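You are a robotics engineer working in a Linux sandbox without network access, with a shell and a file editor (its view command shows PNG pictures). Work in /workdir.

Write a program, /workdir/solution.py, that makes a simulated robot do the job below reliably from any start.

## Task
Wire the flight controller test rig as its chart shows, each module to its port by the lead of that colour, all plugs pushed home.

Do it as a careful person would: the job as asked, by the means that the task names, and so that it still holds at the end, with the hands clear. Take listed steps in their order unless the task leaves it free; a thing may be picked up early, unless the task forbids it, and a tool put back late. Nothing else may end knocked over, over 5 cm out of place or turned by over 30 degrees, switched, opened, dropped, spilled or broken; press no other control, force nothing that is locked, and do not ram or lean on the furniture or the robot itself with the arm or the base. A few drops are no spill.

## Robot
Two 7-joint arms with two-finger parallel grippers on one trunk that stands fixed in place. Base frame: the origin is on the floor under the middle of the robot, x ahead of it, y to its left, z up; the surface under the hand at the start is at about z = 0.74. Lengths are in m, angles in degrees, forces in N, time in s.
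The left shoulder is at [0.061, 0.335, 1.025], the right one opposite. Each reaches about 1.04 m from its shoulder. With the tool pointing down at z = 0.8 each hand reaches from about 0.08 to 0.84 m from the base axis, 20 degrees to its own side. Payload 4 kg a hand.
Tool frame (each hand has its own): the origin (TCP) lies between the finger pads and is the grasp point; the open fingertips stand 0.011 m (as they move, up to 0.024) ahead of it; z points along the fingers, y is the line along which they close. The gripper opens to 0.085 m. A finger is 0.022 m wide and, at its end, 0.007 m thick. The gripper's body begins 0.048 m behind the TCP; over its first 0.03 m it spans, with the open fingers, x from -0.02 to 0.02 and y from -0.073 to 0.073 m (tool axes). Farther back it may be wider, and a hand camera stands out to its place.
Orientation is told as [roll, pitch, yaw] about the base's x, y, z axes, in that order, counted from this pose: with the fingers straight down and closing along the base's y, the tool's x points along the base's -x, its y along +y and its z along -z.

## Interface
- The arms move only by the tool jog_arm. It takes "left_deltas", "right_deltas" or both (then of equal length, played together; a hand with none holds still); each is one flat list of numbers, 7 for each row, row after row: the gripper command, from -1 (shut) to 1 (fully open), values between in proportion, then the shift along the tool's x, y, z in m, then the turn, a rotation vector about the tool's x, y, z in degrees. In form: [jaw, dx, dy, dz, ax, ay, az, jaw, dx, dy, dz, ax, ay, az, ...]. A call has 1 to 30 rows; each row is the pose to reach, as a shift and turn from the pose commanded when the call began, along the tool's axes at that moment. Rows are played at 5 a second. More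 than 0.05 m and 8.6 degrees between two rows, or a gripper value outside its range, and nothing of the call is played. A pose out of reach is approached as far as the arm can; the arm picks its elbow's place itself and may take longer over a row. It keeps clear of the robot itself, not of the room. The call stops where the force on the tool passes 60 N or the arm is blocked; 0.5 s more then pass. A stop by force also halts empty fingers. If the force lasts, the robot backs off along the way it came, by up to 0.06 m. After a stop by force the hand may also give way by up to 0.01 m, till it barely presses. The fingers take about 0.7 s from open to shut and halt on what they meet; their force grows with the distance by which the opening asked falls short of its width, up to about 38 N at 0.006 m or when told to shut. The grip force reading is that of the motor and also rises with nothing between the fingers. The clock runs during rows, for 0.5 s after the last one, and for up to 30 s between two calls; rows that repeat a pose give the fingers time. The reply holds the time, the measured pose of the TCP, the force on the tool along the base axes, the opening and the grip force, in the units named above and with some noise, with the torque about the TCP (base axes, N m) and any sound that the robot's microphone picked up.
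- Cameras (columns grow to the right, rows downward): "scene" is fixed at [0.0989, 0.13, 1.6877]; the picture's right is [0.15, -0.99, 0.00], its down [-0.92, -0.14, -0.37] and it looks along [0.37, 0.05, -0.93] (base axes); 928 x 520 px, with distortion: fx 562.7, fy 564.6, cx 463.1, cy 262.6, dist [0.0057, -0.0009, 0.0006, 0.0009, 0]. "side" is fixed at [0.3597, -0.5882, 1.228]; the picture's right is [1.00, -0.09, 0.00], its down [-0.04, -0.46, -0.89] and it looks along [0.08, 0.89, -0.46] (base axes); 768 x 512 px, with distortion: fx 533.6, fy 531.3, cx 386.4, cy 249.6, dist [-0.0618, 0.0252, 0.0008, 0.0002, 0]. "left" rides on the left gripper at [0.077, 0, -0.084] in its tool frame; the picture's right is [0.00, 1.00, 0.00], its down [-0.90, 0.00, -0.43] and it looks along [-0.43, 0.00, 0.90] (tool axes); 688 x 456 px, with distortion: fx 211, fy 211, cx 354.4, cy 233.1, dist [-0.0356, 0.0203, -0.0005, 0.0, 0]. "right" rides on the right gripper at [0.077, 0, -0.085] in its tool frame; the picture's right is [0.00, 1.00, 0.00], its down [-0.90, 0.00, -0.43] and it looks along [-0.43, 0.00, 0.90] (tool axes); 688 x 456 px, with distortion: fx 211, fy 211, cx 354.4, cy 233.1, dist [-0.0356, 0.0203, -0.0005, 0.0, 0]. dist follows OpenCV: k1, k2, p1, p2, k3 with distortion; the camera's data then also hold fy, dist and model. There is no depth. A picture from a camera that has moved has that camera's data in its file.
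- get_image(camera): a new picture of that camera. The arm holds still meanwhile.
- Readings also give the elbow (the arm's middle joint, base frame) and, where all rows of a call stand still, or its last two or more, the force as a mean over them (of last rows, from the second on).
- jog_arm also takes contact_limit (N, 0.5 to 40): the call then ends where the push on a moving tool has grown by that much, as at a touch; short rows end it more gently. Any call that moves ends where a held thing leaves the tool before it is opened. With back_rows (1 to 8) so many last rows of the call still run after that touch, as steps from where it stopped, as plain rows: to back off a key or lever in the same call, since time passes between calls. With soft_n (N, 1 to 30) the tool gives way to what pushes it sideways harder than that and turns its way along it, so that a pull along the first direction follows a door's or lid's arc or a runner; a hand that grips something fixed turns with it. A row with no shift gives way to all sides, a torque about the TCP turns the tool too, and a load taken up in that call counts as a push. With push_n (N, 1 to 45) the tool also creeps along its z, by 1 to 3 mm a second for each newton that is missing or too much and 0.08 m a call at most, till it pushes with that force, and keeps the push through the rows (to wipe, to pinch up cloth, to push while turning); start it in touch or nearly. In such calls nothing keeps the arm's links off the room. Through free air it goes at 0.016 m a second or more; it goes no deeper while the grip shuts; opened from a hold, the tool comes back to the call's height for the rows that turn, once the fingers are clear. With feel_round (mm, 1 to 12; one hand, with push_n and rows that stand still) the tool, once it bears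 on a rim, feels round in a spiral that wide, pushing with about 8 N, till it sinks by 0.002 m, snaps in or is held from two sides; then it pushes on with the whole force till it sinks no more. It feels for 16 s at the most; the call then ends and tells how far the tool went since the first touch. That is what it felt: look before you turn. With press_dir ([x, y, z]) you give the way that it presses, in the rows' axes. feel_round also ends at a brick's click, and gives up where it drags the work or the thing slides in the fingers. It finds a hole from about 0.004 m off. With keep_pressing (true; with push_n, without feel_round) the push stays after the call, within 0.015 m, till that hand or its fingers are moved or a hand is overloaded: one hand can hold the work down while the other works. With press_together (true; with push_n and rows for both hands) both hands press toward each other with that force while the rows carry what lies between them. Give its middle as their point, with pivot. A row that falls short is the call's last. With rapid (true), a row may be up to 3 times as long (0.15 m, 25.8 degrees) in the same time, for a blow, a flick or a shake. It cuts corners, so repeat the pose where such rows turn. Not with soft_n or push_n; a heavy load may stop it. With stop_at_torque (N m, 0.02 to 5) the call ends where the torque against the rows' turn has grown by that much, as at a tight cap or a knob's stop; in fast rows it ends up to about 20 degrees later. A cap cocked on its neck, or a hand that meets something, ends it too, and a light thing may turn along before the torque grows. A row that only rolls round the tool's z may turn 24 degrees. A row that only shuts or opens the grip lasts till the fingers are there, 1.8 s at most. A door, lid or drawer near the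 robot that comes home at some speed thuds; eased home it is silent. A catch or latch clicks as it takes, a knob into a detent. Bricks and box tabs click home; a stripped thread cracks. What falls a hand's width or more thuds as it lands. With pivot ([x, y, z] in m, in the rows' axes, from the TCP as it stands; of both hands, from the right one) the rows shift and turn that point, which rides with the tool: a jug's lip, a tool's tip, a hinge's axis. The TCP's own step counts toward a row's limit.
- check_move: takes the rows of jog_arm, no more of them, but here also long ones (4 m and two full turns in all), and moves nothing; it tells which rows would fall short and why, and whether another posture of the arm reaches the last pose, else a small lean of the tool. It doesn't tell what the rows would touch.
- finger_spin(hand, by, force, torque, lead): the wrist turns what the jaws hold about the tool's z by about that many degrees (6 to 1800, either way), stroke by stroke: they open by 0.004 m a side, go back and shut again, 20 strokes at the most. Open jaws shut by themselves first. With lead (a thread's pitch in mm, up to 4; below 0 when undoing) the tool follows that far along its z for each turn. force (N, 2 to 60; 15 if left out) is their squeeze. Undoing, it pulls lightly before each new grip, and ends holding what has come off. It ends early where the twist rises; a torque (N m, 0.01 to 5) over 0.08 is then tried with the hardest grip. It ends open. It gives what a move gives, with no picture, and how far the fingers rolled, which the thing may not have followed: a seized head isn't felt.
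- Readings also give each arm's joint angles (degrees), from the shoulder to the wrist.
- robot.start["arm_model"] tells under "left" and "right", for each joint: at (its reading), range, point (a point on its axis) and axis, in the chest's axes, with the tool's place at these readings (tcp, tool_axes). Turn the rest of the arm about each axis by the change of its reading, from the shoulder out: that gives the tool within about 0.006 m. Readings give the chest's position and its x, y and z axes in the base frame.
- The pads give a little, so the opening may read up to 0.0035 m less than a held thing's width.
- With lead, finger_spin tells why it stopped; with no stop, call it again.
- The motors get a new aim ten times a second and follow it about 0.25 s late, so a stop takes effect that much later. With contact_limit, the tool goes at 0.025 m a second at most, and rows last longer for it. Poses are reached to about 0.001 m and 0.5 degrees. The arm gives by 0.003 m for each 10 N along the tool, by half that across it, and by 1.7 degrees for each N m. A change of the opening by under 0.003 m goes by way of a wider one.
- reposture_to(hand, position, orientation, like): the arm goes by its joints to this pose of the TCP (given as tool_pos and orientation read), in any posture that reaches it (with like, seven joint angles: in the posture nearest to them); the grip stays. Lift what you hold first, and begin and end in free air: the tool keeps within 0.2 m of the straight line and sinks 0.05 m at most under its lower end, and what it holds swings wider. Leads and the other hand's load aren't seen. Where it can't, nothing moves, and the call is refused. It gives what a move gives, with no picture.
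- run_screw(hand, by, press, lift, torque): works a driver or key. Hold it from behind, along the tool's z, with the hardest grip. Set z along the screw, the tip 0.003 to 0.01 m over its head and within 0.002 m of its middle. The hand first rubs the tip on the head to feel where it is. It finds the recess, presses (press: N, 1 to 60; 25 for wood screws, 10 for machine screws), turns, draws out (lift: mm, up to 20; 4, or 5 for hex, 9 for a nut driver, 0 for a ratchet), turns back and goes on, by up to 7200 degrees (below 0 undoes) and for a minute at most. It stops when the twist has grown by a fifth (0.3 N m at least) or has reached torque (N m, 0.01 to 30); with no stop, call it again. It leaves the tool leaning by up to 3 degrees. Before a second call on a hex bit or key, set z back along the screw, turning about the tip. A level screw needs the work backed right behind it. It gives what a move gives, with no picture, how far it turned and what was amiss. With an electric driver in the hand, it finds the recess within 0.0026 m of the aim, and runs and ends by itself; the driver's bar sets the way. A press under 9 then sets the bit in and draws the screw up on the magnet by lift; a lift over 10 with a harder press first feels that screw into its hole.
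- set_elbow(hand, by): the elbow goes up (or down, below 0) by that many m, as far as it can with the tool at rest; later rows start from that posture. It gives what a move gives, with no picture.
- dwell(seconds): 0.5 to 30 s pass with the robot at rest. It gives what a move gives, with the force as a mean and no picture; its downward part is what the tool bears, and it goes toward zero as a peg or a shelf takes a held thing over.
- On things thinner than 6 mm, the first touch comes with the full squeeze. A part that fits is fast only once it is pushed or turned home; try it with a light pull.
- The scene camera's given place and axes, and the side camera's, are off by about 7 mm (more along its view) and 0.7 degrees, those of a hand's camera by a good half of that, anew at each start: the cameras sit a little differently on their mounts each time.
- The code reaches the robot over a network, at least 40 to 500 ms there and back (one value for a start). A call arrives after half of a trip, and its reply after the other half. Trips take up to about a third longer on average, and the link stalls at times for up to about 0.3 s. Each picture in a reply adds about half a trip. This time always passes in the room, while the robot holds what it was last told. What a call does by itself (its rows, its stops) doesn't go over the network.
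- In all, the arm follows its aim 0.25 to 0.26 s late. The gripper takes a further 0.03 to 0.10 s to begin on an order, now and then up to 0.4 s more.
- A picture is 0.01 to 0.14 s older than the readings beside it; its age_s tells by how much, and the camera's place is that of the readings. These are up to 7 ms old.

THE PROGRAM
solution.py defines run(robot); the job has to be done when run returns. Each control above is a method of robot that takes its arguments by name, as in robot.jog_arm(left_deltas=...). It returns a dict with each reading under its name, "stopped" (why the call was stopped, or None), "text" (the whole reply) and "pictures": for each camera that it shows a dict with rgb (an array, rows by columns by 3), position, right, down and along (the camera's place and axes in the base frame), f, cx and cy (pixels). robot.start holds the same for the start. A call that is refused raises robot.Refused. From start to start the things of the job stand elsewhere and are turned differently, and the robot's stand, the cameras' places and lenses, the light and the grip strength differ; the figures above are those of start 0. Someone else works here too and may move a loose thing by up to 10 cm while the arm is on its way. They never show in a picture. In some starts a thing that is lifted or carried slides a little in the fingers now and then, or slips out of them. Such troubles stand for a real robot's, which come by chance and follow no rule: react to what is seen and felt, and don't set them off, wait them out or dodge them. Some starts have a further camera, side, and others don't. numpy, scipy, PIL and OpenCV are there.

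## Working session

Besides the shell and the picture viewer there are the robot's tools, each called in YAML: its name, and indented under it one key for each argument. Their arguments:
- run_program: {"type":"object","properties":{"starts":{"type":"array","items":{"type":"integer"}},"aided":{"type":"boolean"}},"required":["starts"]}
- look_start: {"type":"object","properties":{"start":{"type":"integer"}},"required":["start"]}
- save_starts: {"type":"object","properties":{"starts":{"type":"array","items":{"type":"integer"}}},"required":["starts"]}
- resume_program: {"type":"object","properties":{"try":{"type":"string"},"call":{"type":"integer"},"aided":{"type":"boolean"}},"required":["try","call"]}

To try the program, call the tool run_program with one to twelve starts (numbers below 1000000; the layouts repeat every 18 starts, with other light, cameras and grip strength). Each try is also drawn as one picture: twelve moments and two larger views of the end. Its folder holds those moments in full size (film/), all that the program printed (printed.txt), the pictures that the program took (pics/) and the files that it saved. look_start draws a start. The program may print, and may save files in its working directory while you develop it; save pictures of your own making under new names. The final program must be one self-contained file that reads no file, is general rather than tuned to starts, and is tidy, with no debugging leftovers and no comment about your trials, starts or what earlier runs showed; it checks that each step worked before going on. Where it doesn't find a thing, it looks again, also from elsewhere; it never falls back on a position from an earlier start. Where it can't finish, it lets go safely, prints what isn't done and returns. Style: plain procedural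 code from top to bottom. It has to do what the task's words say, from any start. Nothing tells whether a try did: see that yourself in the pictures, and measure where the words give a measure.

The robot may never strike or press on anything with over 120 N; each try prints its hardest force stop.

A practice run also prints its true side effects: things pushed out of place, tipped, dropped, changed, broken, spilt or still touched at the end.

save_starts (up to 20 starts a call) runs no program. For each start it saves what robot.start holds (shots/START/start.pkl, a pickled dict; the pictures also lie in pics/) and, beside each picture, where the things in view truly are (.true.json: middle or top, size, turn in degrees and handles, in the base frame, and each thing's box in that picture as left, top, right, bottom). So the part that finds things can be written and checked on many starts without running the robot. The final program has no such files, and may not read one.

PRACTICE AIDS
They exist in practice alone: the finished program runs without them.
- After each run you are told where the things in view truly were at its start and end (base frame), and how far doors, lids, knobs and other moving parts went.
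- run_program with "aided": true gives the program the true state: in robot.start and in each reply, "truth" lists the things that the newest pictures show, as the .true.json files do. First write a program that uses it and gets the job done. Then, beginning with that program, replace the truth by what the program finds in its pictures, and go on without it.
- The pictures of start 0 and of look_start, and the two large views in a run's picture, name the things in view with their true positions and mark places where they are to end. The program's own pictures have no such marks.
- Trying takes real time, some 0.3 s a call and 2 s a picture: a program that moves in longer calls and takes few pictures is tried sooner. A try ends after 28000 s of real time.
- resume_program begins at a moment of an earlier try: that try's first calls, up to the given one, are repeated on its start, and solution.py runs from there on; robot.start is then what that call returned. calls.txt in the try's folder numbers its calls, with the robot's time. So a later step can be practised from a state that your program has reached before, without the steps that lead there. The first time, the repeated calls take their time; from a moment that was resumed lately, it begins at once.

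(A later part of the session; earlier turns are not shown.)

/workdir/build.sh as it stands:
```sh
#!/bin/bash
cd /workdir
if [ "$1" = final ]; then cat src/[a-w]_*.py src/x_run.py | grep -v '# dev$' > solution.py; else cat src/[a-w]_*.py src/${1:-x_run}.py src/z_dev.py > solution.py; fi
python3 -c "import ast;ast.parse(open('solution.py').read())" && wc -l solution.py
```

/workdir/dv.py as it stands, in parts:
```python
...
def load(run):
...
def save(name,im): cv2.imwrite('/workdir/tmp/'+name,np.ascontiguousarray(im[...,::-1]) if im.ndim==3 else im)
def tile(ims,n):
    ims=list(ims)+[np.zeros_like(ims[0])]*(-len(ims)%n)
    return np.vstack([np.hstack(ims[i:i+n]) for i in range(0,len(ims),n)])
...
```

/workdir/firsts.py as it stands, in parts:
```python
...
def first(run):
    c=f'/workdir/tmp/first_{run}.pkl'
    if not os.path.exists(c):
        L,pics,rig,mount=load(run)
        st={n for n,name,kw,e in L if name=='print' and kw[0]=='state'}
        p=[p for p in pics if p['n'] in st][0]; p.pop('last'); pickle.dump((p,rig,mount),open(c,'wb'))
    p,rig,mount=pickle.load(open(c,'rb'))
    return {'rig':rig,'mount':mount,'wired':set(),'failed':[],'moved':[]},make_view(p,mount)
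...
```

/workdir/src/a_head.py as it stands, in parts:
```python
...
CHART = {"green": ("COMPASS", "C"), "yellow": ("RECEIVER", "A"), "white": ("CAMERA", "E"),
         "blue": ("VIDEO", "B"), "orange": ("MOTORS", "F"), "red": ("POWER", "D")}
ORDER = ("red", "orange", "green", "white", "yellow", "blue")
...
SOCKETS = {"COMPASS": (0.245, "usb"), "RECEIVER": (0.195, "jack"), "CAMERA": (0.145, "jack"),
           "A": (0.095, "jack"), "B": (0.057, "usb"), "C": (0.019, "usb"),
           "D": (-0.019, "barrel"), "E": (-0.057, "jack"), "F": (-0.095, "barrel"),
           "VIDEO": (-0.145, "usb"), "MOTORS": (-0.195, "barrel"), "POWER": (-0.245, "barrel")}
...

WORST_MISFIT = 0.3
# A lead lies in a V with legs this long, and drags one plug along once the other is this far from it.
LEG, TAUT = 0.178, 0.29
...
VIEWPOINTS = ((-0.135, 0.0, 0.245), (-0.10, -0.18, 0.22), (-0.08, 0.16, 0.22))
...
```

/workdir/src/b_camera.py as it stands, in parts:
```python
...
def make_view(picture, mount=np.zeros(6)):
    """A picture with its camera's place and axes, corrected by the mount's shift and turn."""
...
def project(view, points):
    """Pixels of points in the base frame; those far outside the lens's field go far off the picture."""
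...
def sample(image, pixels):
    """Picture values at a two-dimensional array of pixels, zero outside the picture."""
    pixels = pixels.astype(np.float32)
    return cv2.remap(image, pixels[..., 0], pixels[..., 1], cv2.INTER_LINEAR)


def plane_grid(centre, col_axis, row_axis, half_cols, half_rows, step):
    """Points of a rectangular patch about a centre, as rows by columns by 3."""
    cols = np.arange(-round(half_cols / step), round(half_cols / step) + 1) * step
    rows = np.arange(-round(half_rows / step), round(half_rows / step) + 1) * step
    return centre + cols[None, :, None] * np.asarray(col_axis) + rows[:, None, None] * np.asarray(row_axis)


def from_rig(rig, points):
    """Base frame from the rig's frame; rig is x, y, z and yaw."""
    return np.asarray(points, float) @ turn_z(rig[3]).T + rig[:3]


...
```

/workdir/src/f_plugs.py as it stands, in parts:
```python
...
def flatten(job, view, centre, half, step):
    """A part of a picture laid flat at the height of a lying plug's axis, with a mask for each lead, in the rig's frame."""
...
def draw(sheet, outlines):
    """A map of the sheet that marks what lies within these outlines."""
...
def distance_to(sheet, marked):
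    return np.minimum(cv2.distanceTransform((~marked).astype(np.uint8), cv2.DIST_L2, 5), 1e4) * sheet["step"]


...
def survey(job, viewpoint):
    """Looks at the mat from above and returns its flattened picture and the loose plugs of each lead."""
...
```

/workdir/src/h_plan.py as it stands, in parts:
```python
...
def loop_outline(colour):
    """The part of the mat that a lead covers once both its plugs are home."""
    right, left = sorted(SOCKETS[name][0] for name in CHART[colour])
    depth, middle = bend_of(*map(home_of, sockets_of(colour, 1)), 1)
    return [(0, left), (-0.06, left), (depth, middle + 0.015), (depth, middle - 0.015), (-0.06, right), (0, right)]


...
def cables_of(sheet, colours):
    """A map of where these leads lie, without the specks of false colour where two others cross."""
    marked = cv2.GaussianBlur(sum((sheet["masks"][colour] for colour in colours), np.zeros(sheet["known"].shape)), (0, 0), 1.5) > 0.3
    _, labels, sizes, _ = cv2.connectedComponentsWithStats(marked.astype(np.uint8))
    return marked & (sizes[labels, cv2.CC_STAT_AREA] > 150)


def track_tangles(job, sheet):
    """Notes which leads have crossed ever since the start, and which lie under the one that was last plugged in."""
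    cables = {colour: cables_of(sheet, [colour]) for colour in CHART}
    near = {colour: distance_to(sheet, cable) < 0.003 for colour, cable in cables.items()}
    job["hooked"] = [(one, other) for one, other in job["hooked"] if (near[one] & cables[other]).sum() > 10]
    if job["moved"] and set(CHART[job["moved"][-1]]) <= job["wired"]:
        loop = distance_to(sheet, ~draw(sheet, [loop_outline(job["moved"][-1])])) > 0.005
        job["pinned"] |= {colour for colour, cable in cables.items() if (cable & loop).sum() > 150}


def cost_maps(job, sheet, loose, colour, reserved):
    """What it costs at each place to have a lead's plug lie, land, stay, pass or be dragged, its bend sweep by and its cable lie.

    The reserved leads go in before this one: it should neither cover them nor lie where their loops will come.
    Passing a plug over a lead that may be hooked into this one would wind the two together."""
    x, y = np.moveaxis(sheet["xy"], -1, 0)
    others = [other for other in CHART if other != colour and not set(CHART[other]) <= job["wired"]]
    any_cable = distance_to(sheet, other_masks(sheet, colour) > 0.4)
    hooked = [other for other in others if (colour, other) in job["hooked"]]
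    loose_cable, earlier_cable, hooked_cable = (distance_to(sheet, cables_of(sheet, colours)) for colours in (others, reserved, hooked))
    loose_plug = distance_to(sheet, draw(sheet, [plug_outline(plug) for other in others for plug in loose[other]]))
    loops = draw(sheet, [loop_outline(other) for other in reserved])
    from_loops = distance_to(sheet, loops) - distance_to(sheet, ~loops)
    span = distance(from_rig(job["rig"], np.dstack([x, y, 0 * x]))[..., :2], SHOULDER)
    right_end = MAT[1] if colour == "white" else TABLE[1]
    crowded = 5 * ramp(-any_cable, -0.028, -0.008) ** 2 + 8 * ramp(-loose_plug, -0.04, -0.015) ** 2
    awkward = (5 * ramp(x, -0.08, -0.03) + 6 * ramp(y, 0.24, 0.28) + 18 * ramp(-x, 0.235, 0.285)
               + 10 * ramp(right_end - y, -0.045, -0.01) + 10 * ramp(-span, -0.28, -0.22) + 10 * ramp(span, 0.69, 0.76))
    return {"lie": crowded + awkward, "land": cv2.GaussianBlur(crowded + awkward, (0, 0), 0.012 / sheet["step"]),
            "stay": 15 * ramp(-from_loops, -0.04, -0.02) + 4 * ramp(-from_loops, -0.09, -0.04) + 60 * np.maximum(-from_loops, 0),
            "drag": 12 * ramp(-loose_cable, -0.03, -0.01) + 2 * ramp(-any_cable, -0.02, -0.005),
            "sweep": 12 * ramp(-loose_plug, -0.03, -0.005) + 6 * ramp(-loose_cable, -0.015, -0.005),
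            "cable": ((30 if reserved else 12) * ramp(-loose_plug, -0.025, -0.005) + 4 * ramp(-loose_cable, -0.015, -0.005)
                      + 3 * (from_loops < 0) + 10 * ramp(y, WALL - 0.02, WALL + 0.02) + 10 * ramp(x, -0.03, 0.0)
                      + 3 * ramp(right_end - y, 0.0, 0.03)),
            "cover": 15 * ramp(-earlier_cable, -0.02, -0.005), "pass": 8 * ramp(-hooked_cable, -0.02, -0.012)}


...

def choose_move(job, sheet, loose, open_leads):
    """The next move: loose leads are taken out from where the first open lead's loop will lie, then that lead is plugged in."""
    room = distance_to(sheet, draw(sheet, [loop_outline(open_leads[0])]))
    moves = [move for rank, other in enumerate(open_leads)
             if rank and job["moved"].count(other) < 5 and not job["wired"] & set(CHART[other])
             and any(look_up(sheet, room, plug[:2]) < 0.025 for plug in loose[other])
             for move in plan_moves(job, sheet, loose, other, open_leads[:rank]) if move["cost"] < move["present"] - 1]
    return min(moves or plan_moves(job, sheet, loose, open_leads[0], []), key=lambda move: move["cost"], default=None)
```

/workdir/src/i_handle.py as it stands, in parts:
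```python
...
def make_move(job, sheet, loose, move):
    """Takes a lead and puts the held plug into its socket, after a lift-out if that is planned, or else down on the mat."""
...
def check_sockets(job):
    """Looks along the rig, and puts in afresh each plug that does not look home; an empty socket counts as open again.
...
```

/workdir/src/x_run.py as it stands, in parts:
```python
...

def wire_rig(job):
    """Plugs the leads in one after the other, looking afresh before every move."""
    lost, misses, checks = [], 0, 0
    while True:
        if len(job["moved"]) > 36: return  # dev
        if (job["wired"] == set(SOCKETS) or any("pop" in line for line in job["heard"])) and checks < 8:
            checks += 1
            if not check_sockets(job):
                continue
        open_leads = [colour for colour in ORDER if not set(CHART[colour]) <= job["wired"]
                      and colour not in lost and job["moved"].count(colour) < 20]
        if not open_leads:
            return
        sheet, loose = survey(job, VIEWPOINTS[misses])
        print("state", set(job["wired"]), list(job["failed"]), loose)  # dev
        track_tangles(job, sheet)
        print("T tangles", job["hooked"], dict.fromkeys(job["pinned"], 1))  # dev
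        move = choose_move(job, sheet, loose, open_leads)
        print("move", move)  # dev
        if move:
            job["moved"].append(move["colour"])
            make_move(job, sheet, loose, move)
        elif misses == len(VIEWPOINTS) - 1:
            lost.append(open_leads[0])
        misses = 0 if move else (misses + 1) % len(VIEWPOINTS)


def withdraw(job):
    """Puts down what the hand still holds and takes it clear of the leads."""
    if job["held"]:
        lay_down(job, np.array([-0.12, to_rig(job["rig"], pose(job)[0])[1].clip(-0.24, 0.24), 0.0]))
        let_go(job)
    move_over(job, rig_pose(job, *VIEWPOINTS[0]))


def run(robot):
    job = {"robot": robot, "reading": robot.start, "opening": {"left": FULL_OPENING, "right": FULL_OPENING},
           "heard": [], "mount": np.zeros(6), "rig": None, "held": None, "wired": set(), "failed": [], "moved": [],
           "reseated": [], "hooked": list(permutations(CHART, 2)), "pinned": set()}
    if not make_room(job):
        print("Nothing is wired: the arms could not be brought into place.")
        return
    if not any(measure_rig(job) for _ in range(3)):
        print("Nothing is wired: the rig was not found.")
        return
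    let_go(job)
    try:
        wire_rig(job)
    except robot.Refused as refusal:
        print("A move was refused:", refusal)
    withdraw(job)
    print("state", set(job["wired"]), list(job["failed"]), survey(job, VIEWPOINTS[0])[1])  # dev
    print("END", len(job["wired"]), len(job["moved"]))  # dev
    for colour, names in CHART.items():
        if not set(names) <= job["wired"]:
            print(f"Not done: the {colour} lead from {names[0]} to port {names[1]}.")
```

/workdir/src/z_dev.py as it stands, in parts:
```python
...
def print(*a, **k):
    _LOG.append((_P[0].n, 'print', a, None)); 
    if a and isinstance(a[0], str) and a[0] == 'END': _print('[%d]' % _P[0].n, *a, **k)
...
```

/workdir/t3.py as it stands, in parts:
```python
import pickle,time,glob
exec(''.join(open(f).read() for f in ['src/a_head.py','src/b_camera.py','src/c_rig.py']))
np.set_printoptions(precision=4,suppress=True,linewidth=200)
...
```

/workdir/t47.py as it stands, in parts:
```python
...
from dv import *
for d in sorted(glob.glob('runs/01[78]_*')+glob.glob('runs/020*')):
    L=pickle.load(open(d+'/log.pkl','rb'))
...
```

View /workdir/tmp/m.png

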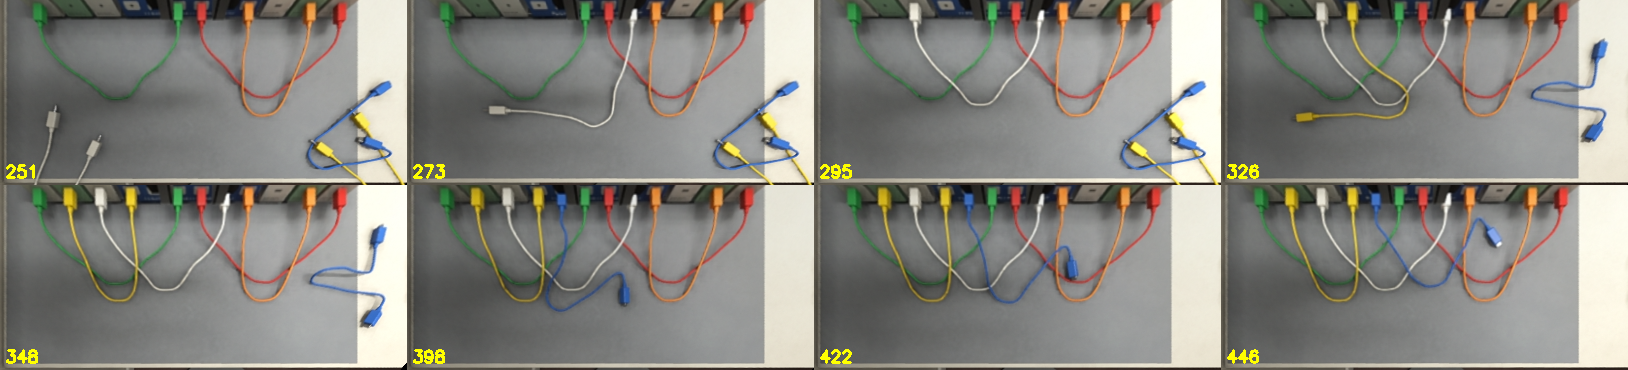

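```bash
cd /workdir; cat > t49.py <<'EOF'
from dv import *
ims=[]
for d in sorted(glob.glob('runs/01[78]_*')+glob.glob('runs/021_*')):
    run=d[5:]; L,pics,rig,mount=load(run)
    for n,name,kw,e in L:
        if name=='print' and isinstance(kw[0],str) and kw[0]=='state' and len(kw[1])==8 and 'E' in kw[1]:
            p=[p for p in pics if p['n']==n][0]
            g=plane_grid(from_rig(rig,[-0.15,-0.025,0.0065]),[0,-1,0],[-1,0,0],0.365,0.15,0.0023); v=make_view(p,mount)
            im=np.ascontiguousarray(sample(v['rgb'],project(v,g))); cv2.putText(im,run[:3]+'/'+run[9:]+' L%d'%(int(run[9:])%18),(5,im.shape[0]-8),0,0.5,(255,255,0),1); ims.append(im); break
save('m.png',tile(ims,5))
EOF
python3 t49.py
```

```text
(no output)
```

View /workdir/tmp/m.png

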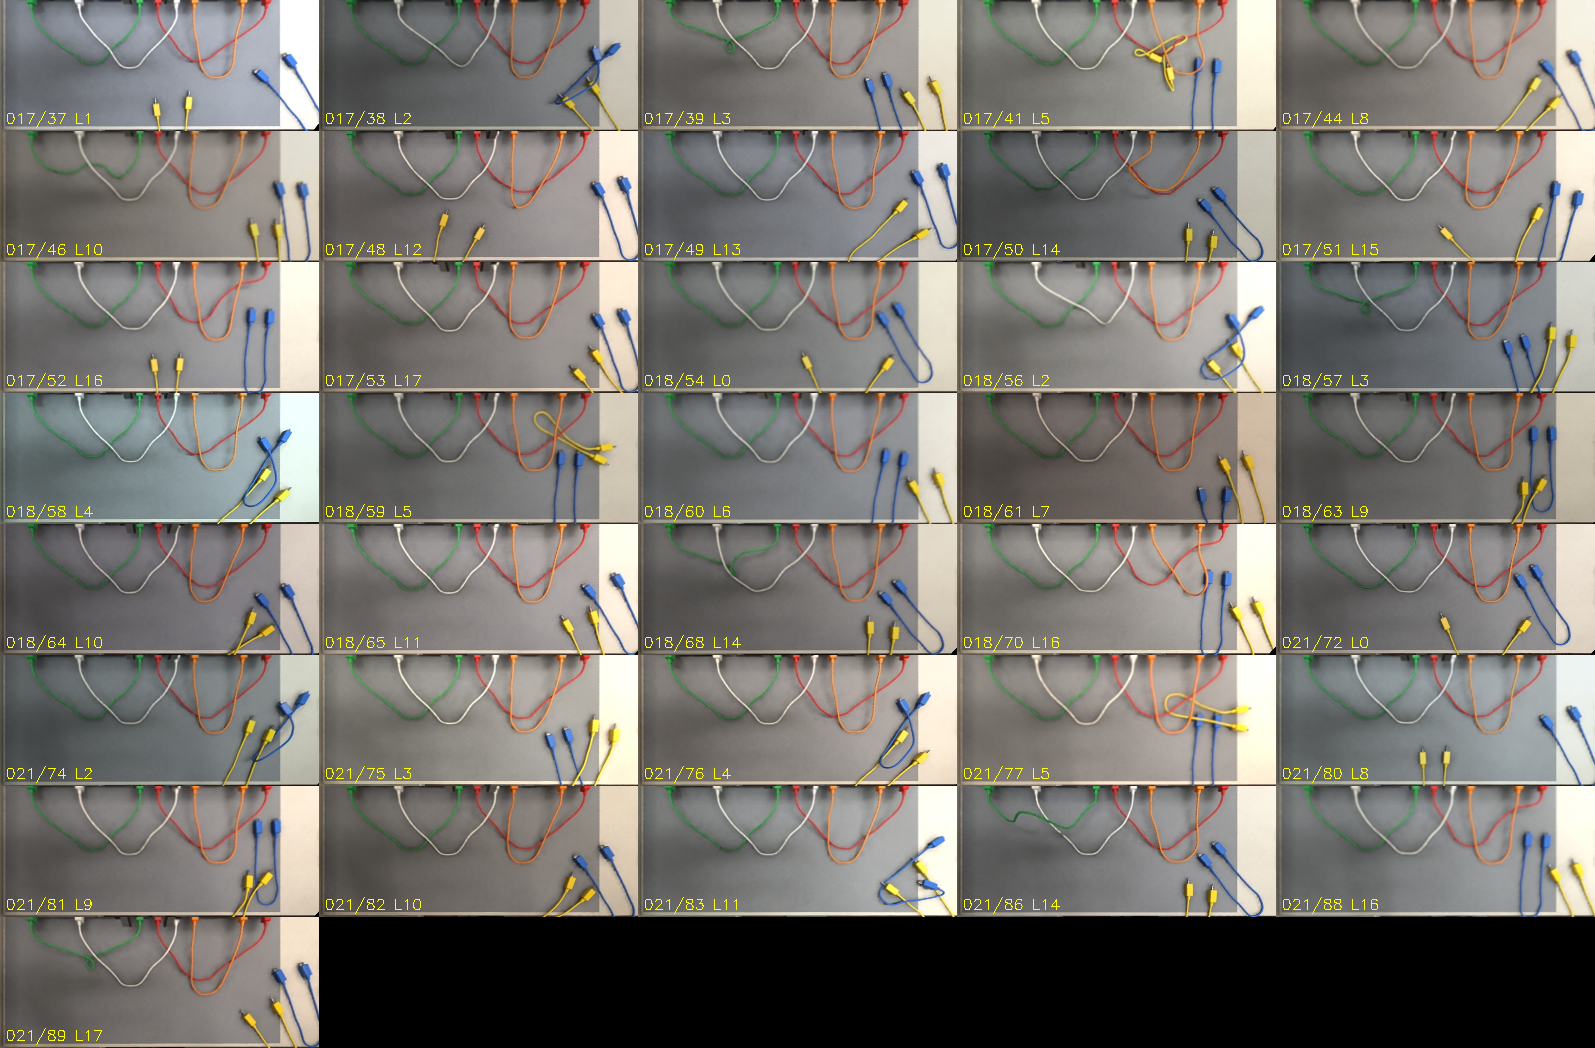

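```bash
cd /workdir; mkdir -p old/v021; cp src/*.py old/v021/; python3 - <<'EOF'
p='src/h_plan.py'; s=open(p).read()
old=s[s.index('def track_tangles'):s.index('def cost_maps')]
new='''def track_tangles(job, sheet):
    """Notes which leads have crossed ever since the start, and which lie under the one that was moved last."""
    cables = {colour: cables_of(sheet, [colour]) for colour in CHART}
    near = {colour: distance_to(sheet, cable) < 0.003 for colour, cable in cables.items()}
    crossed = [(one, other) for one, other in permutations(CHART, 2) if (near[one] & cables[other]).sum() > 10]
    job["hooked"] = [pair for pair in job["hooked"] if pair in crossed]
    for moved in job["moved"][-1:]:
        if set(CHART[moved]) <= job["wired"]:
            loop = distance_to(sheet, ~draw(sheet, [loop_outline(moved)])) > 0.005
            job["pinned"] |= {colour for colour, cable in cables.items() if (cable & loop).sum() > 150}
        # The loops of the last two leads do not cross, so the one that has come to lie on top can go in first.
        earlier, later = job["order"][-2:]
        if moved == later and (later, earlier) in crossed and (later, earlier) not in job["hooked"]:
            job["order"][-2:] = later, earlier


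'''
s=s.replace(old,new); open(p,'w').write(s)
p='src/x_run.py'; s=open(p).read()
old=s[s.index('def wire_rig'):s.index('def withdraw')]
new='''def open_leads(job):
    """The leads that are still to be plugged in and worth another move, in their order."""
    return [colour for colour in job["order"] if not set(CHART[colour]) <= job["wired"]
            and colour not in job["lost"] and job["moved"].count(colour) < MOST_MOVES]


def wire_rig(job):
    """Plugs the leads in one after the other, looking afresh before every move.

    A lead that cannot be taken after looks from all viewpoints is passed over till something else has been moved."""
    misses = checks = 0
    while True:
        if len(job["moved"]) > 40: return  # dev
        if (job["wired"] == set(SOCKETS) or any("pop" in line for line in job["heard"])) and checks < MOST_CHECKS:
            checks += 1
            if not check_sockets(job):
                continue
        if not open_leads(job):
            return
        sheet, loose = survey(job, VIEWPOINTS[misses])
        print("state", set(job["wired"]), list(job["failed"]), loose)  # dev
        track_tangles(job, sheet)
        print("T tangles", job["hooked"], dict.fromkeys(job["pinned"], 1), job["order"][-1])  # dev
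        move = choose_move(job, sheet, loose, open_leads(job))
        print("move", move)  # dev
        if move:
            job["moved"].append(move["colour"])
            job["lost"].clear()
            make_move(job, sheet, loose, move)
        elif misses == len(VIEWPOINTS) - 1:
            job["lost"].append(open_leads(job)[0])
        misses = 0 if move else (misses + 1) % len(VIEWPOINTS)


'''
s=s.replace(old,new)
s=s.replace('''"wired": set(), "failed": [], "moved": [],
           "reseated": [], "hooked": list(permutations(CHART, 2)), "pinned": set()}''','''"wired": set(), "order": list(ORDER),
           "moved": [], "failed": [], "lost": [], "reseated": [], "hooked": list(permutations(CHART, 2)), "pinned": set()}''')
open(p,'w').write(s)
p='src/a_head.py'; s=open(p).read()
s=s.replace('WORST_MISFIT = 0.3\n','WORST_MISFIT, MOST_MOVES, MOST_CHECKS = 0.3, 20, 8\n'); open(p,'w').write(s)
p='src/h_plan.py'; s=open(p).read()
s=s.replace('def choose_move(job, sheet, loose, open_leads):','def choose_move(job, sheet, loose, leads):').replace('open_leads','leads'); open(p,'w').write(s)
EOF
cat > t50.py <<'EOF'
from dv import *
for d in sorted(glob.glob('runs/01[78]_*')+glob.glob('runs/021_*')):
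    run=d[5:]; L,pics,rig,mount=load(run)
    job={'rig':rig,'mount':mount,'wired':set(),'moved':[],'order':list(ORDER),'hooked':list(permutations(CHART,2)),'pinned':set()}
    out=[]
    for n,name,kw,e in L:
        if name!='print' or not isinstance(kw[0],str): continue
        if kw[0]=='state':
            job['wired']=set(kw[1])
            if len(job['wired'])>8: break
            if job['moved'] and job['moved'][-1] not in('blue','yellow'): continue
            p=[p for p in pics if p['n']==n][0]
            sheet=flatten(job,make_view(p,mount),(-0.16,-0.03),(0.16,0.38),0.001)
            o=job['order'][-1]; track_tangles(job,sheet)
            if job['order'][-1]!=o: out.append((n,job['order'][-2]+' first'))
        if kw[0]=='move' and kw[1]: job['moved'].append(kw[1]['colour'])
    if out: print(run,out)
EOF
python3 t50.py; grep -n "leads" src/h_plan.py | tail -8
```

```text
017_start38 [(76, 'blue first')]
018_start56 [(77, 'blue first'), (307, 'yellow first')]
018_start58 [(102, 'blue first')]
018_start61 [(100, 'blue first')]
021_start76 [(101, 'blue first')]
021_start83 [(97, 'blue first')]
89:    The reserved leads go in before this one: it should neither cover them nor lie where their loops will come.
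178:    A lift-out leaves a kink behind the held plug, so it is kept for leads that are caught or would catch others."""
224:def choose_move(job, sheet, loose, leads):
225:    """The next move: loose leads are taken out from where the first open lead's loop will lie, then that lead is plugged in."""
226:    room = distance_to(sheet, draw(sheet, [loop_outline(leads[0])]))
227:    moves = [move for rank, other in enumerate(leads)
230:             for move in plan_moves(job, sheet, loose, other, leads[:rank]) if move["cost"] < move["present"] - 1]
231:    return min(moves or plan_moves(job, sheet, loose, leads[0], []), key=lambda move: move["cost"], default=None)
```

```bash
cd /workdir; ./build.sh
```

```text
1313 solution.py
```

run_program:
  starts: [92,110,94,112,101,79,73,78,84,85,87,95]
  aided: false

```text
start 92: the program ran to its end; ended at 821 s after 449 calls; force stops 0; side effects: none; picture: runs/022_start92/film.png
truly, at the start (base frame, m): green lead middle [0.411, 0.146, 0.742]; green plug middle [0.496, 0.211, 0.746], turned -63.0 degrees; green plug middle [0.511, 0.172, 0.746], turned -65.0 degrees; yellow lead middle [0.347, 0.032, 0.743]; yellow plug middle [0.455, 0.036, 0.746], turned -99.0 degrees; yellow plug middle [0.449, -0.006, 0.747], turned -99.0 degrees; white lead middle [0.44, 0.426, 0.742]; white plug middle [0.541, 0.464, 0.746], turned -81.0 degrees; white plug middle [0.548, 0.423, 0.746], turned -81.0 degrees; blue lead middle [0.443, -0.005, 0.742]; blue plug middle [0.547, 0.008, 0.746], turned -95.0 degrees; blue plug middle [0.544, -0.034, 0.746], turned -95.0 degrees; orange lead middle [0.366, 0.295, 0.742]; orange plug middle [0.469, 0.321, 0.746], turned -87.0 degrees; orange plug middle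 [0.471, 0.279, 0.746], turned -87.0 degrees; red lead middle [0.399, 0.071, 0.744]
truly, at the end (base frame, m): green lead middle [0.5, 0.288, 0.757]; green plug middle [0.583, 0.4, 0.776], turned -89.0 degrees; green plug middle [0.583, 0.174, 0.776], turned -90.0 degrees; yellow lead middle [0.484, 0.303, 0.757]; yellow plug middle [0.586, 0.35, 0.776], turned -90.0 degrees; yellow plug middle [0.586, 0.25, 0.776], turned -90.0 degrees; white lead middle [0.494, 0.199, 0.758]; white plug middle [0.586, 0.3, 0.776], turned -90.0 degrees; white plug middle [0.586, 0.098, 0.776], turned -90.0 degrees; blue lead middle [0.547, 0.104, 0.777]; blue plug middle [0.582, 0.009, 0.776], turned -89.0 degrees; blue plug middle [0.581, 0.213, 0.777], turned -92.0 degrees; orange lead middle [0.491, 0.032, 0.769]; orange plug middle [0.584, 0.06, 0.776], turned -90.0 degrees; orange plug middle [0.584, -0.04, 0.776], turned 90.0 degrees; red lead middle [0.501, 0.02, 0.757]
[449] END 12 19
real time 1297

start 110: the program ran to its end; ended at 1559 s after 840 calls; force stops 0; side effects: none; picture: runs/022_start110/film.png
truly, at the start (base frame, m): green lead middle [0.411, 0.146, 0.742]; green plug middle [0.496, 0.211, 0.746], turned -63.0 degrees; green plug middle [0.511, 0.172, 0.746], turned -65.0 degrees; yellow lead middle [0.347, 0.032, 0.743]; yellow plug middle [0.455, 0.036, 0.746], turned -99.0 degrees; yellow plug middle [0.449, -0.006, 0.747], turned -99.0 degrees; white lead middle [0.439, 0.426, 0.742]; white plug middle [0.541, 0.464, 0.746], turned -81.0 degrees; white plug middle [0.548, 0.423, 0.746], turned -81.0 degrees; blue lead middle [0.443, -0.004, 0.742]; blue plug middle [0.547, 0.008, 0.746], turned -95.0 degrees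; blue plug middle [0.544, -0.033, 0.746], turned -95.0 degrees; orange lead middle [0.366, 0.295, 0.742]; orange plug middle [0.468, 0.321, 0.746], turned -87.0 degrees; orange plug middle [0.471, 0.279, 0.746], turned -87.0 degrees; red lead middle [0.399, 0.071, 0.744]
truly, at the end (base frame, m): green lead middle [0.5, 0.287, 0.757]; green plug middle [0.583, 0.4, 0.776], turned -90.0 degrees; green plug middle [0.583, 0.174, 0.776], turned -90.0 degrees; yellow lead middle [0.484, 0.294, 0.757]; yellow plug middle [0.586, 0.35, 0.776], turned -90.0 degrees; yellow plug middle [0.586, 0.25, 0.776], turned -90.0 degrees; white lead middle [0.495, 0.197, 0.762]; white plug middle [0.586, 0.3, 0.776], turned -135.0 degrees; white plug middle [0.586, 0.098, 0.776], turned -90.0 degrees; blue lead middle [0.492, 0.109, 0.77]; blue plug middle [0.582, 0.212, 0.778], turned -89.0 degrees; blue plug middle [0.583, 0.01, 0.776], turned -90.0 degrees; orange lead middle [0.528, 0.067, 0.77]; orange plug middle [0.584, -0.04, 0.776], turned -90.0 degrees; orange plug middle [0.435, 0.188, 0.746], turned 41.0 degrees; red lead middle [0.501, 0.023, 0.756]
[840] END 11 37
real time 2731

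start 94: the program ran to its end; ended at 816 s after 463 calls; force stops 0; side effects: none; picture: runs/022_start94/film.png
truly, at the start (base frame, m): green lead middle [0.352, 0.201, 0.744]; green plug middle [0.459, 0.231, 0.746], turned -84.0 degrees; green plug middle [0.449, 0.19, 0.747], turned -78.0 degrees; yellow lead middle [0.313, 0.039, 0.742]; yellow plug middle [0.421, 0.037, 0.746], turned -102.0 degrees; yellow plug middle [0.412, -0.004, 0.746], turned -102.0 degrees; white lead middle [0.375, 0.391, 0.742]; white plug middle [0.483, 0.395, 0.746], turned -99.0 degrees; white plug middle [0.477, 0.353, 0.746], turned -99.0 degrees; blue lead middle [0.408, -0.05, 0.742]; blue plug middle [0.513, -0.046, 0.746], turned -100.0 degrees; blue plug middle [0.506, -0.088, 0.746], turned -100.0 degrees; orange lead middle [0.308, 0.305, 0.742]; orange plug middle [0.414, 0.312, 0.746], turned -98.0 degrees; orange plug middle [0.409, 0.27, 0.746], turned -98.0 degrees; red lead middle [0.392, 0.158, 0.742]
truly, at the end (base frame, m): green lead middle [0.45, 0.287, 0.758]; green plug middle [0.533, 0.4, 0.776], turned -89.0 degrees; green plug middle [0.533, 0.174, 0.776], turned -90.0 degrees; yellow lead middle [0.434, 0.289, 0.76]; yellow plug middle [0.536, 0.35, 0.776], turned 170.0 degrees; yellow plug middle [0.536, 0.25, 0.776], turned -90.0 degrees; white lead middle [0.445, 0.199, 0.758]; white plug middle [0.536, 0.3, 0.776], turned -90.0 degrees; white plug middle [0.536, 0.098, 0.776], turned -90.0 degrees; blue lead middle [0.451, 0.097, 0.768]; blue plug middle [0.533, 0.212, 0.776], turned 90.0 degrees; blue plug middle [0.532, 0.01, 0.777], turned -92.0 degrees; orange lead middle [0.433, 0.008, 0.759]; orange plug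 middle [0.534, 0.06, 0.776], turned -90.0 degrees; orange plug middle [0.534, -0.04, 0.776], turned -90.0 degrees; red lead middle [0.451, 0.03, 0.76]
[463] END 12 18
real time 1296

start 112: the program ran to its end; ended at 759 s after 436 calls; force stops 0; side effects: none; picture: runs/022_start112/film.png
truly, at the start (base frame, m): green lead middle [0.352, 0.201, 0.744]; green plug middle [0.459, 0.232, 0.746], turned -84.0 degrees; green plug middle [0.449, 0.19, 0.747], turned -78.0 degrees; yellow lead middle [0.313, 0.039, 0.742]; yellow plug middle [0.421, 0.037, 0.746], turned -102.0 degrees; yellow plug middle [0.412, -0.004, 0.746], turned -102.0 degrees; white lead middle [0.375, 0.391, 0.742]; white plug middle [0.483, 0.395, 0.746], turned -99.0 degrees; white plug middle [0.477, 0.354, 0.746], turned -99.0 degrees; blue lead middle [0.408, -0.05, 0.742]; blue plug middle [0.513, -0.046, 0.746], turned -100.0 degrees; blue plug middle [0.506, -0.088, 0.746], turned -100.0 degrees; orange lead middle [0.308, 0.305, 0.742]; orange plug middle [0.414, 0.312, 0.746], turned -98.0 degrees; orange plug middle [0.408, 0.27, 0.746], turned -98.0 degrees; red lead middle [0.392, 0.158, 0.742]
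truly, at the end (base frame, m): green lead middle [0.461, 0.275, 0.762]; green plug middle [0.532, 0.4, 0.775], turned 91.0 degrees; green plug middle [0.532, 0.174, 0.776], turned -91.0 degrees; yellow lead middle [0.433, 0.3, 0.759]; yellow plug middle [0.536, 0.35, 0.776], turned -90.0 degrees; yellow plug middle [0.536, 0.25, 0.776], turned -90.0 degrees; white lead middle [0.443, 0.2, 0.764]; white plug middle [0.536, 0.3, 0.776], turned -90.0 degrees; white plug middle [0.536, 0.098, 0.776], turned -90.0 degrees; blue lead middle [0.443, 0.111, 0.764]; blue plug middle [0.533, 0.212, 0.776], turned -90.0 degrees; blue plug middle [0.533, 0.011, 0.776], turned -91.0 degrees; orange lead middle [0.434, 0.003, 0.76]; orange plug middle [0.534, 0.06, 0.776], turned -90.0 degrees; orange plug middle [0.534, -0.04, 0.776], turned -90.0 degrees; red lead middle [0.451, 0.017, 0.76]
[436] END 12 18
real time 1561

start 101: the program ran to its end; ended at 635 s after 360 calls; force stops 0; side effects: none; picture: runs/022_start101/film.png
truly, at the start (base frame, m): green lead middle [0.471, 0.176, 0.742]; green plug middle [0.571, 0.207, 0.746], turned -84.0 degrees; green plug middle [0.575, 0.165, 0.746], turned -84.0 degrees; yellow lead middle [0.443, 0.003, 0.742]; yellow plug middle [0.544, 0.043, 0.746], turned -79.0 degrees; yellow plug middle [0.552, 0.002, 0.746], turned -79.0 degrees; white lead middle [0.359, 0.399, 0.741]; white plug middle [0.468, 0.396, 0.746], turned -103.0 degrees; white plug middle [0.458, 0.355, 0.746], turned -103.0 degrees; blue lead middle [0.501, -0.065, 0.742]; blue plug middle [0.606, -0.076, 0.746], turned -107.0 degrees; blue plug middle [0.593, -0.116, 0.746], turned -107.0 degrees; orange lead middle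 [0.499, 0.349, 0.742]; orange plug middle [0.605, 0.337, 0.746], turned -108.0 degrees; orange plug middle [0.592, 0.297, 0.746], turned -108.0 degrees; red lead middle [0.421, 0.092, 0.742]
truly, at the end (base frame, m): green lead middle [0.55, 0.288, 0.758]; green plug middle [0.633, 0.4, 0.776], turned -90.0 degrees; green plug middle [0.633, 0.174, 0.776], turned -90.0 degrees; yellow lead middle [0.533, 0.3, 0.758]; yellow plug middle [0.636, 0.35, 0.776], turned -90.0 degrees; yellow plug middle [0.636, 0.25, 0.776], turned -90.0 degrees; white lead middle [0.545, 0.198, 0.758]; white plug middle [0.636, 0.3, 0.776], turned -90.0 degrees; white plug middle [0.636, 0.098, 0.776], turned -90.0 degrees; blue lead middle [0.544, 0.11, 0.761]; blue plug middle [0.632, 0.212, 0.777], turned -90.0 degrees; blue plug middle [0.633, 0.01, 0.776], turned -90.0 degrees; orange lead middle [0.534, 0.008, 0.756]; orange plug middle [0.634, 0.06, 0.776], turned -90.0 degrees; orange plug middle [0.634, -0.04, 0.776], turned -90.0 degrees; red lead middle [0.551, 0.023, 0.756]
[360] END 12 17
real time 1014

start 79: the program ran to its end; ended at 879 s after 474 calls; force stops 0; side effects: none; picture: runs/022_start79/film.png
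truly, at the start (base frame, m): green lead middle [0.429, 0.203, 0.742]; green plug middle [0.531, 0.224, 0.746], turned -86.0 degrees; green plug middle [0.533, 0.187, 0.746], turned -94.0 degrees; yellow lead middle [0.403, 0.04, 0.742]; yellow plug middle [0.511, 0.031, 0.746], turned -106.0 degrees; yellow plug middle [0.5, -0.01, 0.746], turned -106.0 degrees; white lead middle [0.477, 0.417, 0.742]; white plug middle [0.584, 0.439, 0.746], turned -90.0 degrees; white plug middle [0.584, 0.397, 0.746], turned -90.0 degrees; blue lead middle [0.505, -0.044, 0.742]; blue plug middle [0.59, 0.023, 0.746], turned -75.0 degrees; blue plug middle [0.601, -0.018, 0.746], turned -75.0 degrees; orange lead middle [0.47, 0.287, 0.742]; orange plug middle [0.565, 0.335, 0.746], turned -73.0 degrees; orange plug middle [0.576, 0.295, 0.746], turned -76.0 degrees; red lead middle [0.492, 0.093, 0.742]
truly, at the end (base frame, m): green lead middle [0.55, 0.287, 0.757]; green plug middle [0.633, 0.4, 0.776], turned -90.0 degrees; green plug middle [0.633, 0.174, 0.776], turned -90.0 degrees; yellow lead middle [0.535, 0.288, 0.759]; yellow plug middle [0.636, 0.35, 0.776], turned 122.0 degrees; yellow plug middle [0.636, 0.25, 0.776], turned -90.0 degrees; white lead middle [0.55, 0.195, 0.762]; white plug middle [0.636, 0.3, 0.776], turned -90.0 degrees; white plug middle [0.636, 0.098, 0.776], turned -90.0 degrees; blue lead middle [0.544, 0.105, 0.764]; blue plug middle [0.632, 0.212, 0.777], turned -89.0 degrees; blue plug middle [0.633, 0.01, 0.776], turned -90.0 degrees; orange lead middle [0.534, 0.004, 0.758]; orange plug middle [0.634, 0.06, 0.776], turned -90.0 degrees; orange plug middle [0.634, -0.04, 0.775], turned -90.0 degrees; red lead middle [0.551, 0.022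, 0.757]
[474] END 12 20
real time 1352

start 73: the program ran to its end; ended at 1089 s after 512 calls; force stops 0; side effects: none; picture: runs/022_start73/film.png
truly, at the start (base frame, m): green lead middle [0.352, 0.254, 0.742]; green plug middle [0.457, 0.264, 0.746], turned -96.0 degrees; green plug middle [0.452, 0.222, 0.746], turned -96.0 degrees; yellow lead middle [0.346, 0.089, 0.742]; yellow plug middle [0.454, 0.096, 0.746], turned -97.0 degrees; yellow plug middle [0.449, 0.054, 0.746], turned -97.0 degrees; white lead middle [0.248, 0.321, 0.74]; white plug middle [0.355, 0.341, 0.746], turned -90.0 degrees; white plug middle [0.355, 0.299, 0.746], turned -90.0 degrees; blue lead middle [0.394, -0.039, 0.742]; blue plug middle [0.486, 0.012, 0.746], turned -72.0 degrees; blue plug middle [0.498, -0.028, 0.746], turned -72.0 degrees; orange lead middle [0.393, 0.389, 0.742]; orange plug middle [0.489, 0.435, 0.746], turned -76.0 degrees; orange plug middle [0.499, 0.394, 0.746], turned -76.0 degrees; red lead middle [0.4, 0.151, 0.742]
truly, at the end (base frame, m): green lead middle [0.45, 0.337, 0.755]; green plug middle [0.533, 0.449, 0.776], turned -89.0 degrees; green plug middle [0.533, 0.224, 0.776], turned -90.0 degrees; yellow lead middle [0.433, 0.351, 0.758]; yellow plug middle [0.536, 0.4, 0.776], turned -90.0 degrees; yellow plug middle [0.536, 0.3, 0.776], turned -90.0 degrees; white lead middle [0.462, 0.249, 0.762]; white plug middle [0.536, 0.148, 0.776], turned -90.0 degrees; white plug middle [0.536, 0.35, 0.776], turned -90.0 degrees; blue lead middle [0.444, 0.16, 0.759]; blue plug middle [0.533, 0.262, 0.776], turned -90.0 degrees; blue plug middle [0.533, 0.06, 0.776], turned -91.0 degrees; orange lead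 middle [0.434, 0.055, 0.757]; orange plug middle [0.534, 0.11, 0.776], turned -90.0 degrees; orange plug middle [0.534, 0.01, 0.777], turned -90.0 degrees; red lead middle [0.451, 0.073, 0.756]
[512] END 12 25
real time 2105

start 78: the program ran to its end; ended at 708 s after 401 calls; force stops 0; side effects: none; picture: runs/022_start78/film.png
truly, at the start (base frame, m): green lead middle [0.445, 0.185, 0.742]; green plug middle [0.548, 0.206, 0.746], turned -90.0 degrees; green plug middle [0.548, 0.164, 0.746], turned -90.0 degrees; yellow lead middle [0.436, 0.006, 0.742]; yellow plug middle [0.544, 0.016, 0.746], turned -96.0 degrees; yellow plug middle [0.54, -0.026, 0.746], turned -96.0 degrees; white lead middle [0.397, 0.449, 0.742]; white plug middle [0.502, 0.419, 0.746], turned -120.0 degrees; white plug middle [0.481, 0.382, 0.746], turned -120.0 degrees; blue lead middle [0.396, -0.074, 0.742]; blue plug middle [0.501, -0.071, 0.746], turned -100.0 degrees; blue plug middle [0.494, -0.112, 0.746], turned -100.0 degrees; orange lead middle [0.439, 0.253, 0.742]; orange plug middle [0.532, 0.304, 0.746], turned -72.0 degrees; orange plug middle [0.544, 0.264, 0.746], turned -72.0 degrees; red lead middle [0.489, 0.089, 0.742]
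truly, at the end (base frame, m): green lead middle [0.55, 0.288, 0.757]; green plug middle [0.633, 0.4, 0.776], turned -90.0 degrees; green plug middle [0.633, 0.174, 0.776], turned -90.0 degrees; yellow lead middle [0.534, 0.291, 0.757]; yellow plug middle [0.636, 0.35, 0.776], turned -90.0 degrees; yellow plug middle [0.636, 0.25, 0.776], turned -90.0 degrees; white lead middle [0.545, 0.199, 0.757]; white plug middle [0.636, 0.3, 0.776], turned -90.0 degrees; white plug middle [0.636, 0.098, 0.776], turned -90.0 degrees; blue lead middle [0.544, 0.111, 0.759]; blue plug middle [0.633, 0.212, 0.776], turned -90.0 degrees; blue plug middle [0.633, 0.01, 0.776], turned -90.0 degrees; orange lead middle [0.54, -0.006, 0.757]; orange plug middle [0.634, 0.06, 0.776], turned 52.0 degrees; orange plug middle [0.634, -0.04, 0.776], turned -90.0 degrees; red lead middle [0.551, 0.023, 0.756]
[401] END 12 16
real time 1146

start 84: the program ran to its end; ended at 725 s after 419 calls; force stops 0; side effects: none; picture: runs/022_start84/film.png
truly, at the start (base frame, m): green lead middle [0.502, 0.239, 0.743]; green plug middle [0.578, 0.312, 0.746], turned -59.0 degrees; green plug middle [0.6, 0.276, 0.746], turned -58.0 degrees; yellow lead middle [0.4, 0.083, 0.742]; yellow plug middle [0.5, 0.129, 0.746], turned -67.0 degrees; yellow plug middle [0.497, 0.112, 0.746], turned -61.0 degrees; white lead middle [0.402, 0.506, 0.742]; white plug middle [0.51, 0.522, 0.746], turned -93.0 degrees; white plug middle [0.507, 0.48, 0.746], turned -93.0 degrees; blue lead middle [0.493, 0.03, 0.742]; blue plug middle [0.592, 0.064, 0.746], turned -81.0 degrees; blue plug middle [0.599, 0.024, 0.746], turned -85.0 degrees; orange lead middle [0.465, 0.38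, 0.742]; orange plug middle [0.568, 0.405, 0.746], turned -88.0 degrees; orange plug middle [0.57, 0.363, 0.746], turned -88.0 degrees; red lead middle [0.438, 0.177, 0.742]
truly, at the end (base frame, m): green lead middle [0.549, 0.391, 0.757]; green plug middle [0.633, 0.5, 0.776], turned -90.0 degrees; green plug middle [0.632, 0.276, 0.776], turned -96.0 degrees; yellow lead middle [0.534, 0.394, 0.757]; yellow plug middle [0.636, 0.45, 0.776], turned -90.0 degrees; yellow plug middle [0.636, 0.35, 0.776], turned -90.0 degrees; white lead middle [0.545, 0.299, 0.758]; white plug middle [0.636, 0.4, 0.776], turned -90.0 degrees; white plug middle [0.636, 0.198, 0.776], turned -90.0 degrees; blue lead middle [0.544, 0.212, 0.759]; blue plug middle [0.633, 0.312, 0.776], turned -89.0 degrees; blue plug middle [0.633, 0.11, 0.776], turned -90.0 degrees; orange lead middle [0.535, 0.114, 0.757]; orange plug middle [0.634, 0.16, 0.776], turned -90.0 degrees; orange plug middle [0.634, 0.06, 0.776], turned -90.0 degrees; red lead middle [0.551, 0.123, 0.756]
[419] END 12 18
real time 1178

start 85: the program ran to its end; ended at 838 s after 440 calls; force stops 0; side effects: none; picture: runs/022_start85/film.png
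truly, at the start (base frame, m): green lead middle [0.306, 0.184, 0.742]; green plug middle [0.408, 0.212, 0.746], turned -86.0 degrees; green plug middle [0.41, 0.17, 0.746], turned -86.0 degrees; yellow lead middle [0.301, -0.033, 0.742]; yellow plug middle [0.392, 0.025, 0.746], turned -69.0 degrees; yellow plug middle [0.408, -0.014, 0.746], turned -69.0 degrees; white lead middle [0.34, 0.373, 0.742]; white plug middle [0.446, 0.4, 0.746], turned -87.0 degrees; white plug middle [0.448, 0.358, 0.746], turned -87.0 degrees; blue lead middle [0.346, -0.101, 0.742]; blue plug middle [0.451, -0.1, 0.746], turned -101.0 degrees; blue plug middle [0.443, -0.141, 0.746], turned -101.0 degrees; orange lead middle [0.331, 0.275, 0.742]; orange plug middle [0.434, 0.304, 0.746], turned -86.0 degrees; orange plug middle [0.437, 0.262, 0.746], turned -86.0 degrees; red lead middle [0.308, 0.099, 0.742]
truly, at the end (base frame, m): green lead middle [0.4, 0.288, 0.757]; green plug middle [0.483, 0.4, 0.776], turned -89.0 degrees; green plug middle [0.483, 0.174, 0.776], turned -90.0 degrees; yellow lead middle [0.384, 0.306, 0.757]; yellow plug middle [0.486, 0.35, 0.776], turned -90.0 degrees; yellow plug middle [0.486, 0.25, 0.776], turned -90.0 degrees; white lead middle [0.395, 0.199, 0.758]; white plug middle [0.486, 0.3, 0.776], turned -90.0 degrees; white plug middle [0.486, 0.098, 0.776], turned -90.0 degrees; blue lead middle [0.394, 0.11, 0.76]; blue plug middle [0.482, 0.212, 0.777], turned -89.0 degrees; blue plug middle [0.483, 0.01, 0.776], turned -90.0 degrees; orange lead middle [0.384, 0.004, 0.758]; orange plug middle [0.484, 0.06, 0.776], turned -90.0 degrees; orange plug middle [0.484, -0.04, 0.776], turned -90.0 degrees; red lead middle [0.401, 0.022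, 0.757]
[440] END 12 19
real time 1285

start 87: the program ran to its end; ended at 659 s after 394 calls; force stops 0; side effects: none; picture: runs/022_start87/film.png
truly, at the start (base frame, m): green lead middle [0.504, 0.157, 0.748]; green plug middle [0.59, 0.215, 0.746], turned -68.0 degrees; green plug middle [0.606, 0.177, 0.746], turned -68.0 degrees; yellow lead middle [0.455, 0.012, 0.742]; yellow plug middle [0.56, 0.039, 0.746], turned -87.0 degrees; yellow plug middle [0.562, -0.003, 0.746], turned -87.0 degrees; white lead middle [0.395, 0.442, 0.742]; white plug middle [0.5, 0.416, 0.746], turned -115.0 degrees; white plug middle [0.483, 0.378, 0.746], turned -115.0 degrees; blue lead middle [0.503, -0.101, 0.742]; blue plug middle [0.608, -0.088, 0.746], turned -95.0 degrees; blue plug middle [0.604, -0.13, 0.746], turned -95.0 degrees; orange lead middle [0.466, 0.295, 0.742]; orange plug middle [0.571, 0.313, 0.746], turned -91.0 degrees; orange plug middle [0.57, 0.271, 0.746], turned -91.0 degrees; red lead middle [0.431, 0.171, 0.742]
truly, at the end (base frame, m): green lead middle [0.548, 0.288, 0.757]; green plug middle [0.632, 0.399, 0.776], turned -88.0 degrees; green plug middle [0.633, 0.174, 0.776], turned -90.0 degrees; yellow lead middle [0.534, 0.295, 0.757]; yellow plug middle [0.636, 0.35, 0.776], turned -90.0 degrees; yellow plug middle [0.636, 0.25, 0.776], turned -90.0 degrees; white lead middle [0.545, 0.2, 0.757]; white plug middle [0.636, 0.3, 0.776], turned -90.0 degrees; white plug middle [0.636, 0.098, 0.776], turned -90.0 degrees; blue lead middle [0.544, 0.112, 0.759]; blue plug middle [0.633, 0.212, 0.776], turned -90.0 degrees; blue plug middle [0.633, 0.01, 0.776], turned -91.0 degrees; orange lead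 middle [0.535, 0.018, 0.757]; orange plug middle [0.634, 0.06, 0.776], turned -90.0 degrees; orange plug middle [0.634, -0.04, 0.776], turned -90.0 degrees; red lead middle [0.551, 0.024, 0.755]
[394] END 12 16
real time 1117

start 95: the program ran to its end; ended at 737 s after 441 calls; force stops 0; side effects: none; picture: runs/022_start95/film.png
truly, at the start (base frame, m): green lead middle [0.44, 0.319, 0.742]; green plug middle [0.545, 0.316, 0.746], turned -103.0 degrees; green plug middle [0.536, 0.275, 0.746], turned -103.0 degrees; yellow lead middle [0.43, 0.123, 0.743]; yellow plug middle [0.538, 0.118, 0.746], turned -104.0 degrees; yellow plug middle [0.529, 0.079, 0.746], turned -104.0 degrees; white lead middle [0.419, 0.496, 0.742]; white plug middle [0.508, 0.559, 0.746], turned -66.0 degrees; white plug middle [0.525, 0.521, 0.746], turned -66.0 degrees; blue lead middle [0.342, 0.028, 0.742]; blue plug middle [0.446, 0.042, 0.746], turned -94.0 degrees; blue plug middle [0.443, 0.0, 0.746], turned -94.0 degrees; orange lead middle [0.365, 0.341, 0.743]; orange plug middle [0.47, 0.346, 0.746], turned -98.0 degrees; orange plug middle [0.465, 0.305, 0.746], turned -99.0 degrees; red lead middle [0.436, 0.178, 0.743]
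truly, at the end (base frame, m): green lead middle [0.5, 0.388, 0.758]; green plug middle [0.583, 0.5, 0.776], turned -90.0 degrees; green plug middle [0.583, 0.274, 0.776], turned -90.0 degrees; yellow lead middle [0.489, 0.38, 0.771]; yellow plug middle [0.586, 0.45, 0.776], turned 25.0 degrees; yellow plug middle [0.586, 0.35, 0.776], turned 18.0 degrees; white lead middle [0.494, 0.3, 0.758]; white plug middle [0.586, 0.4, 0.776], turned -90.0 degrees; white plug middle [0.586, 0.198, 0.776], turned -90.0 degrees; blue lead middle [0.494, 0.21, 0.761]; blue plug middle [0.583, 0.312, 0.776], turned -90.0 degrees; blue plug middle [0.583, 0.11, 0.776], turned -90.0 degrees; orange lead middle [0.484, 0.108, 0.758]; orange plug middle [0.584, 0.16, 0.776], turned -90.0 degrees; orange plug middle [0.584, 0.06, 0.776], turned -90.0 degrees; red lead middle [0.501, 0.125, 0.756]
[441] END 12 18
real time 1251
```

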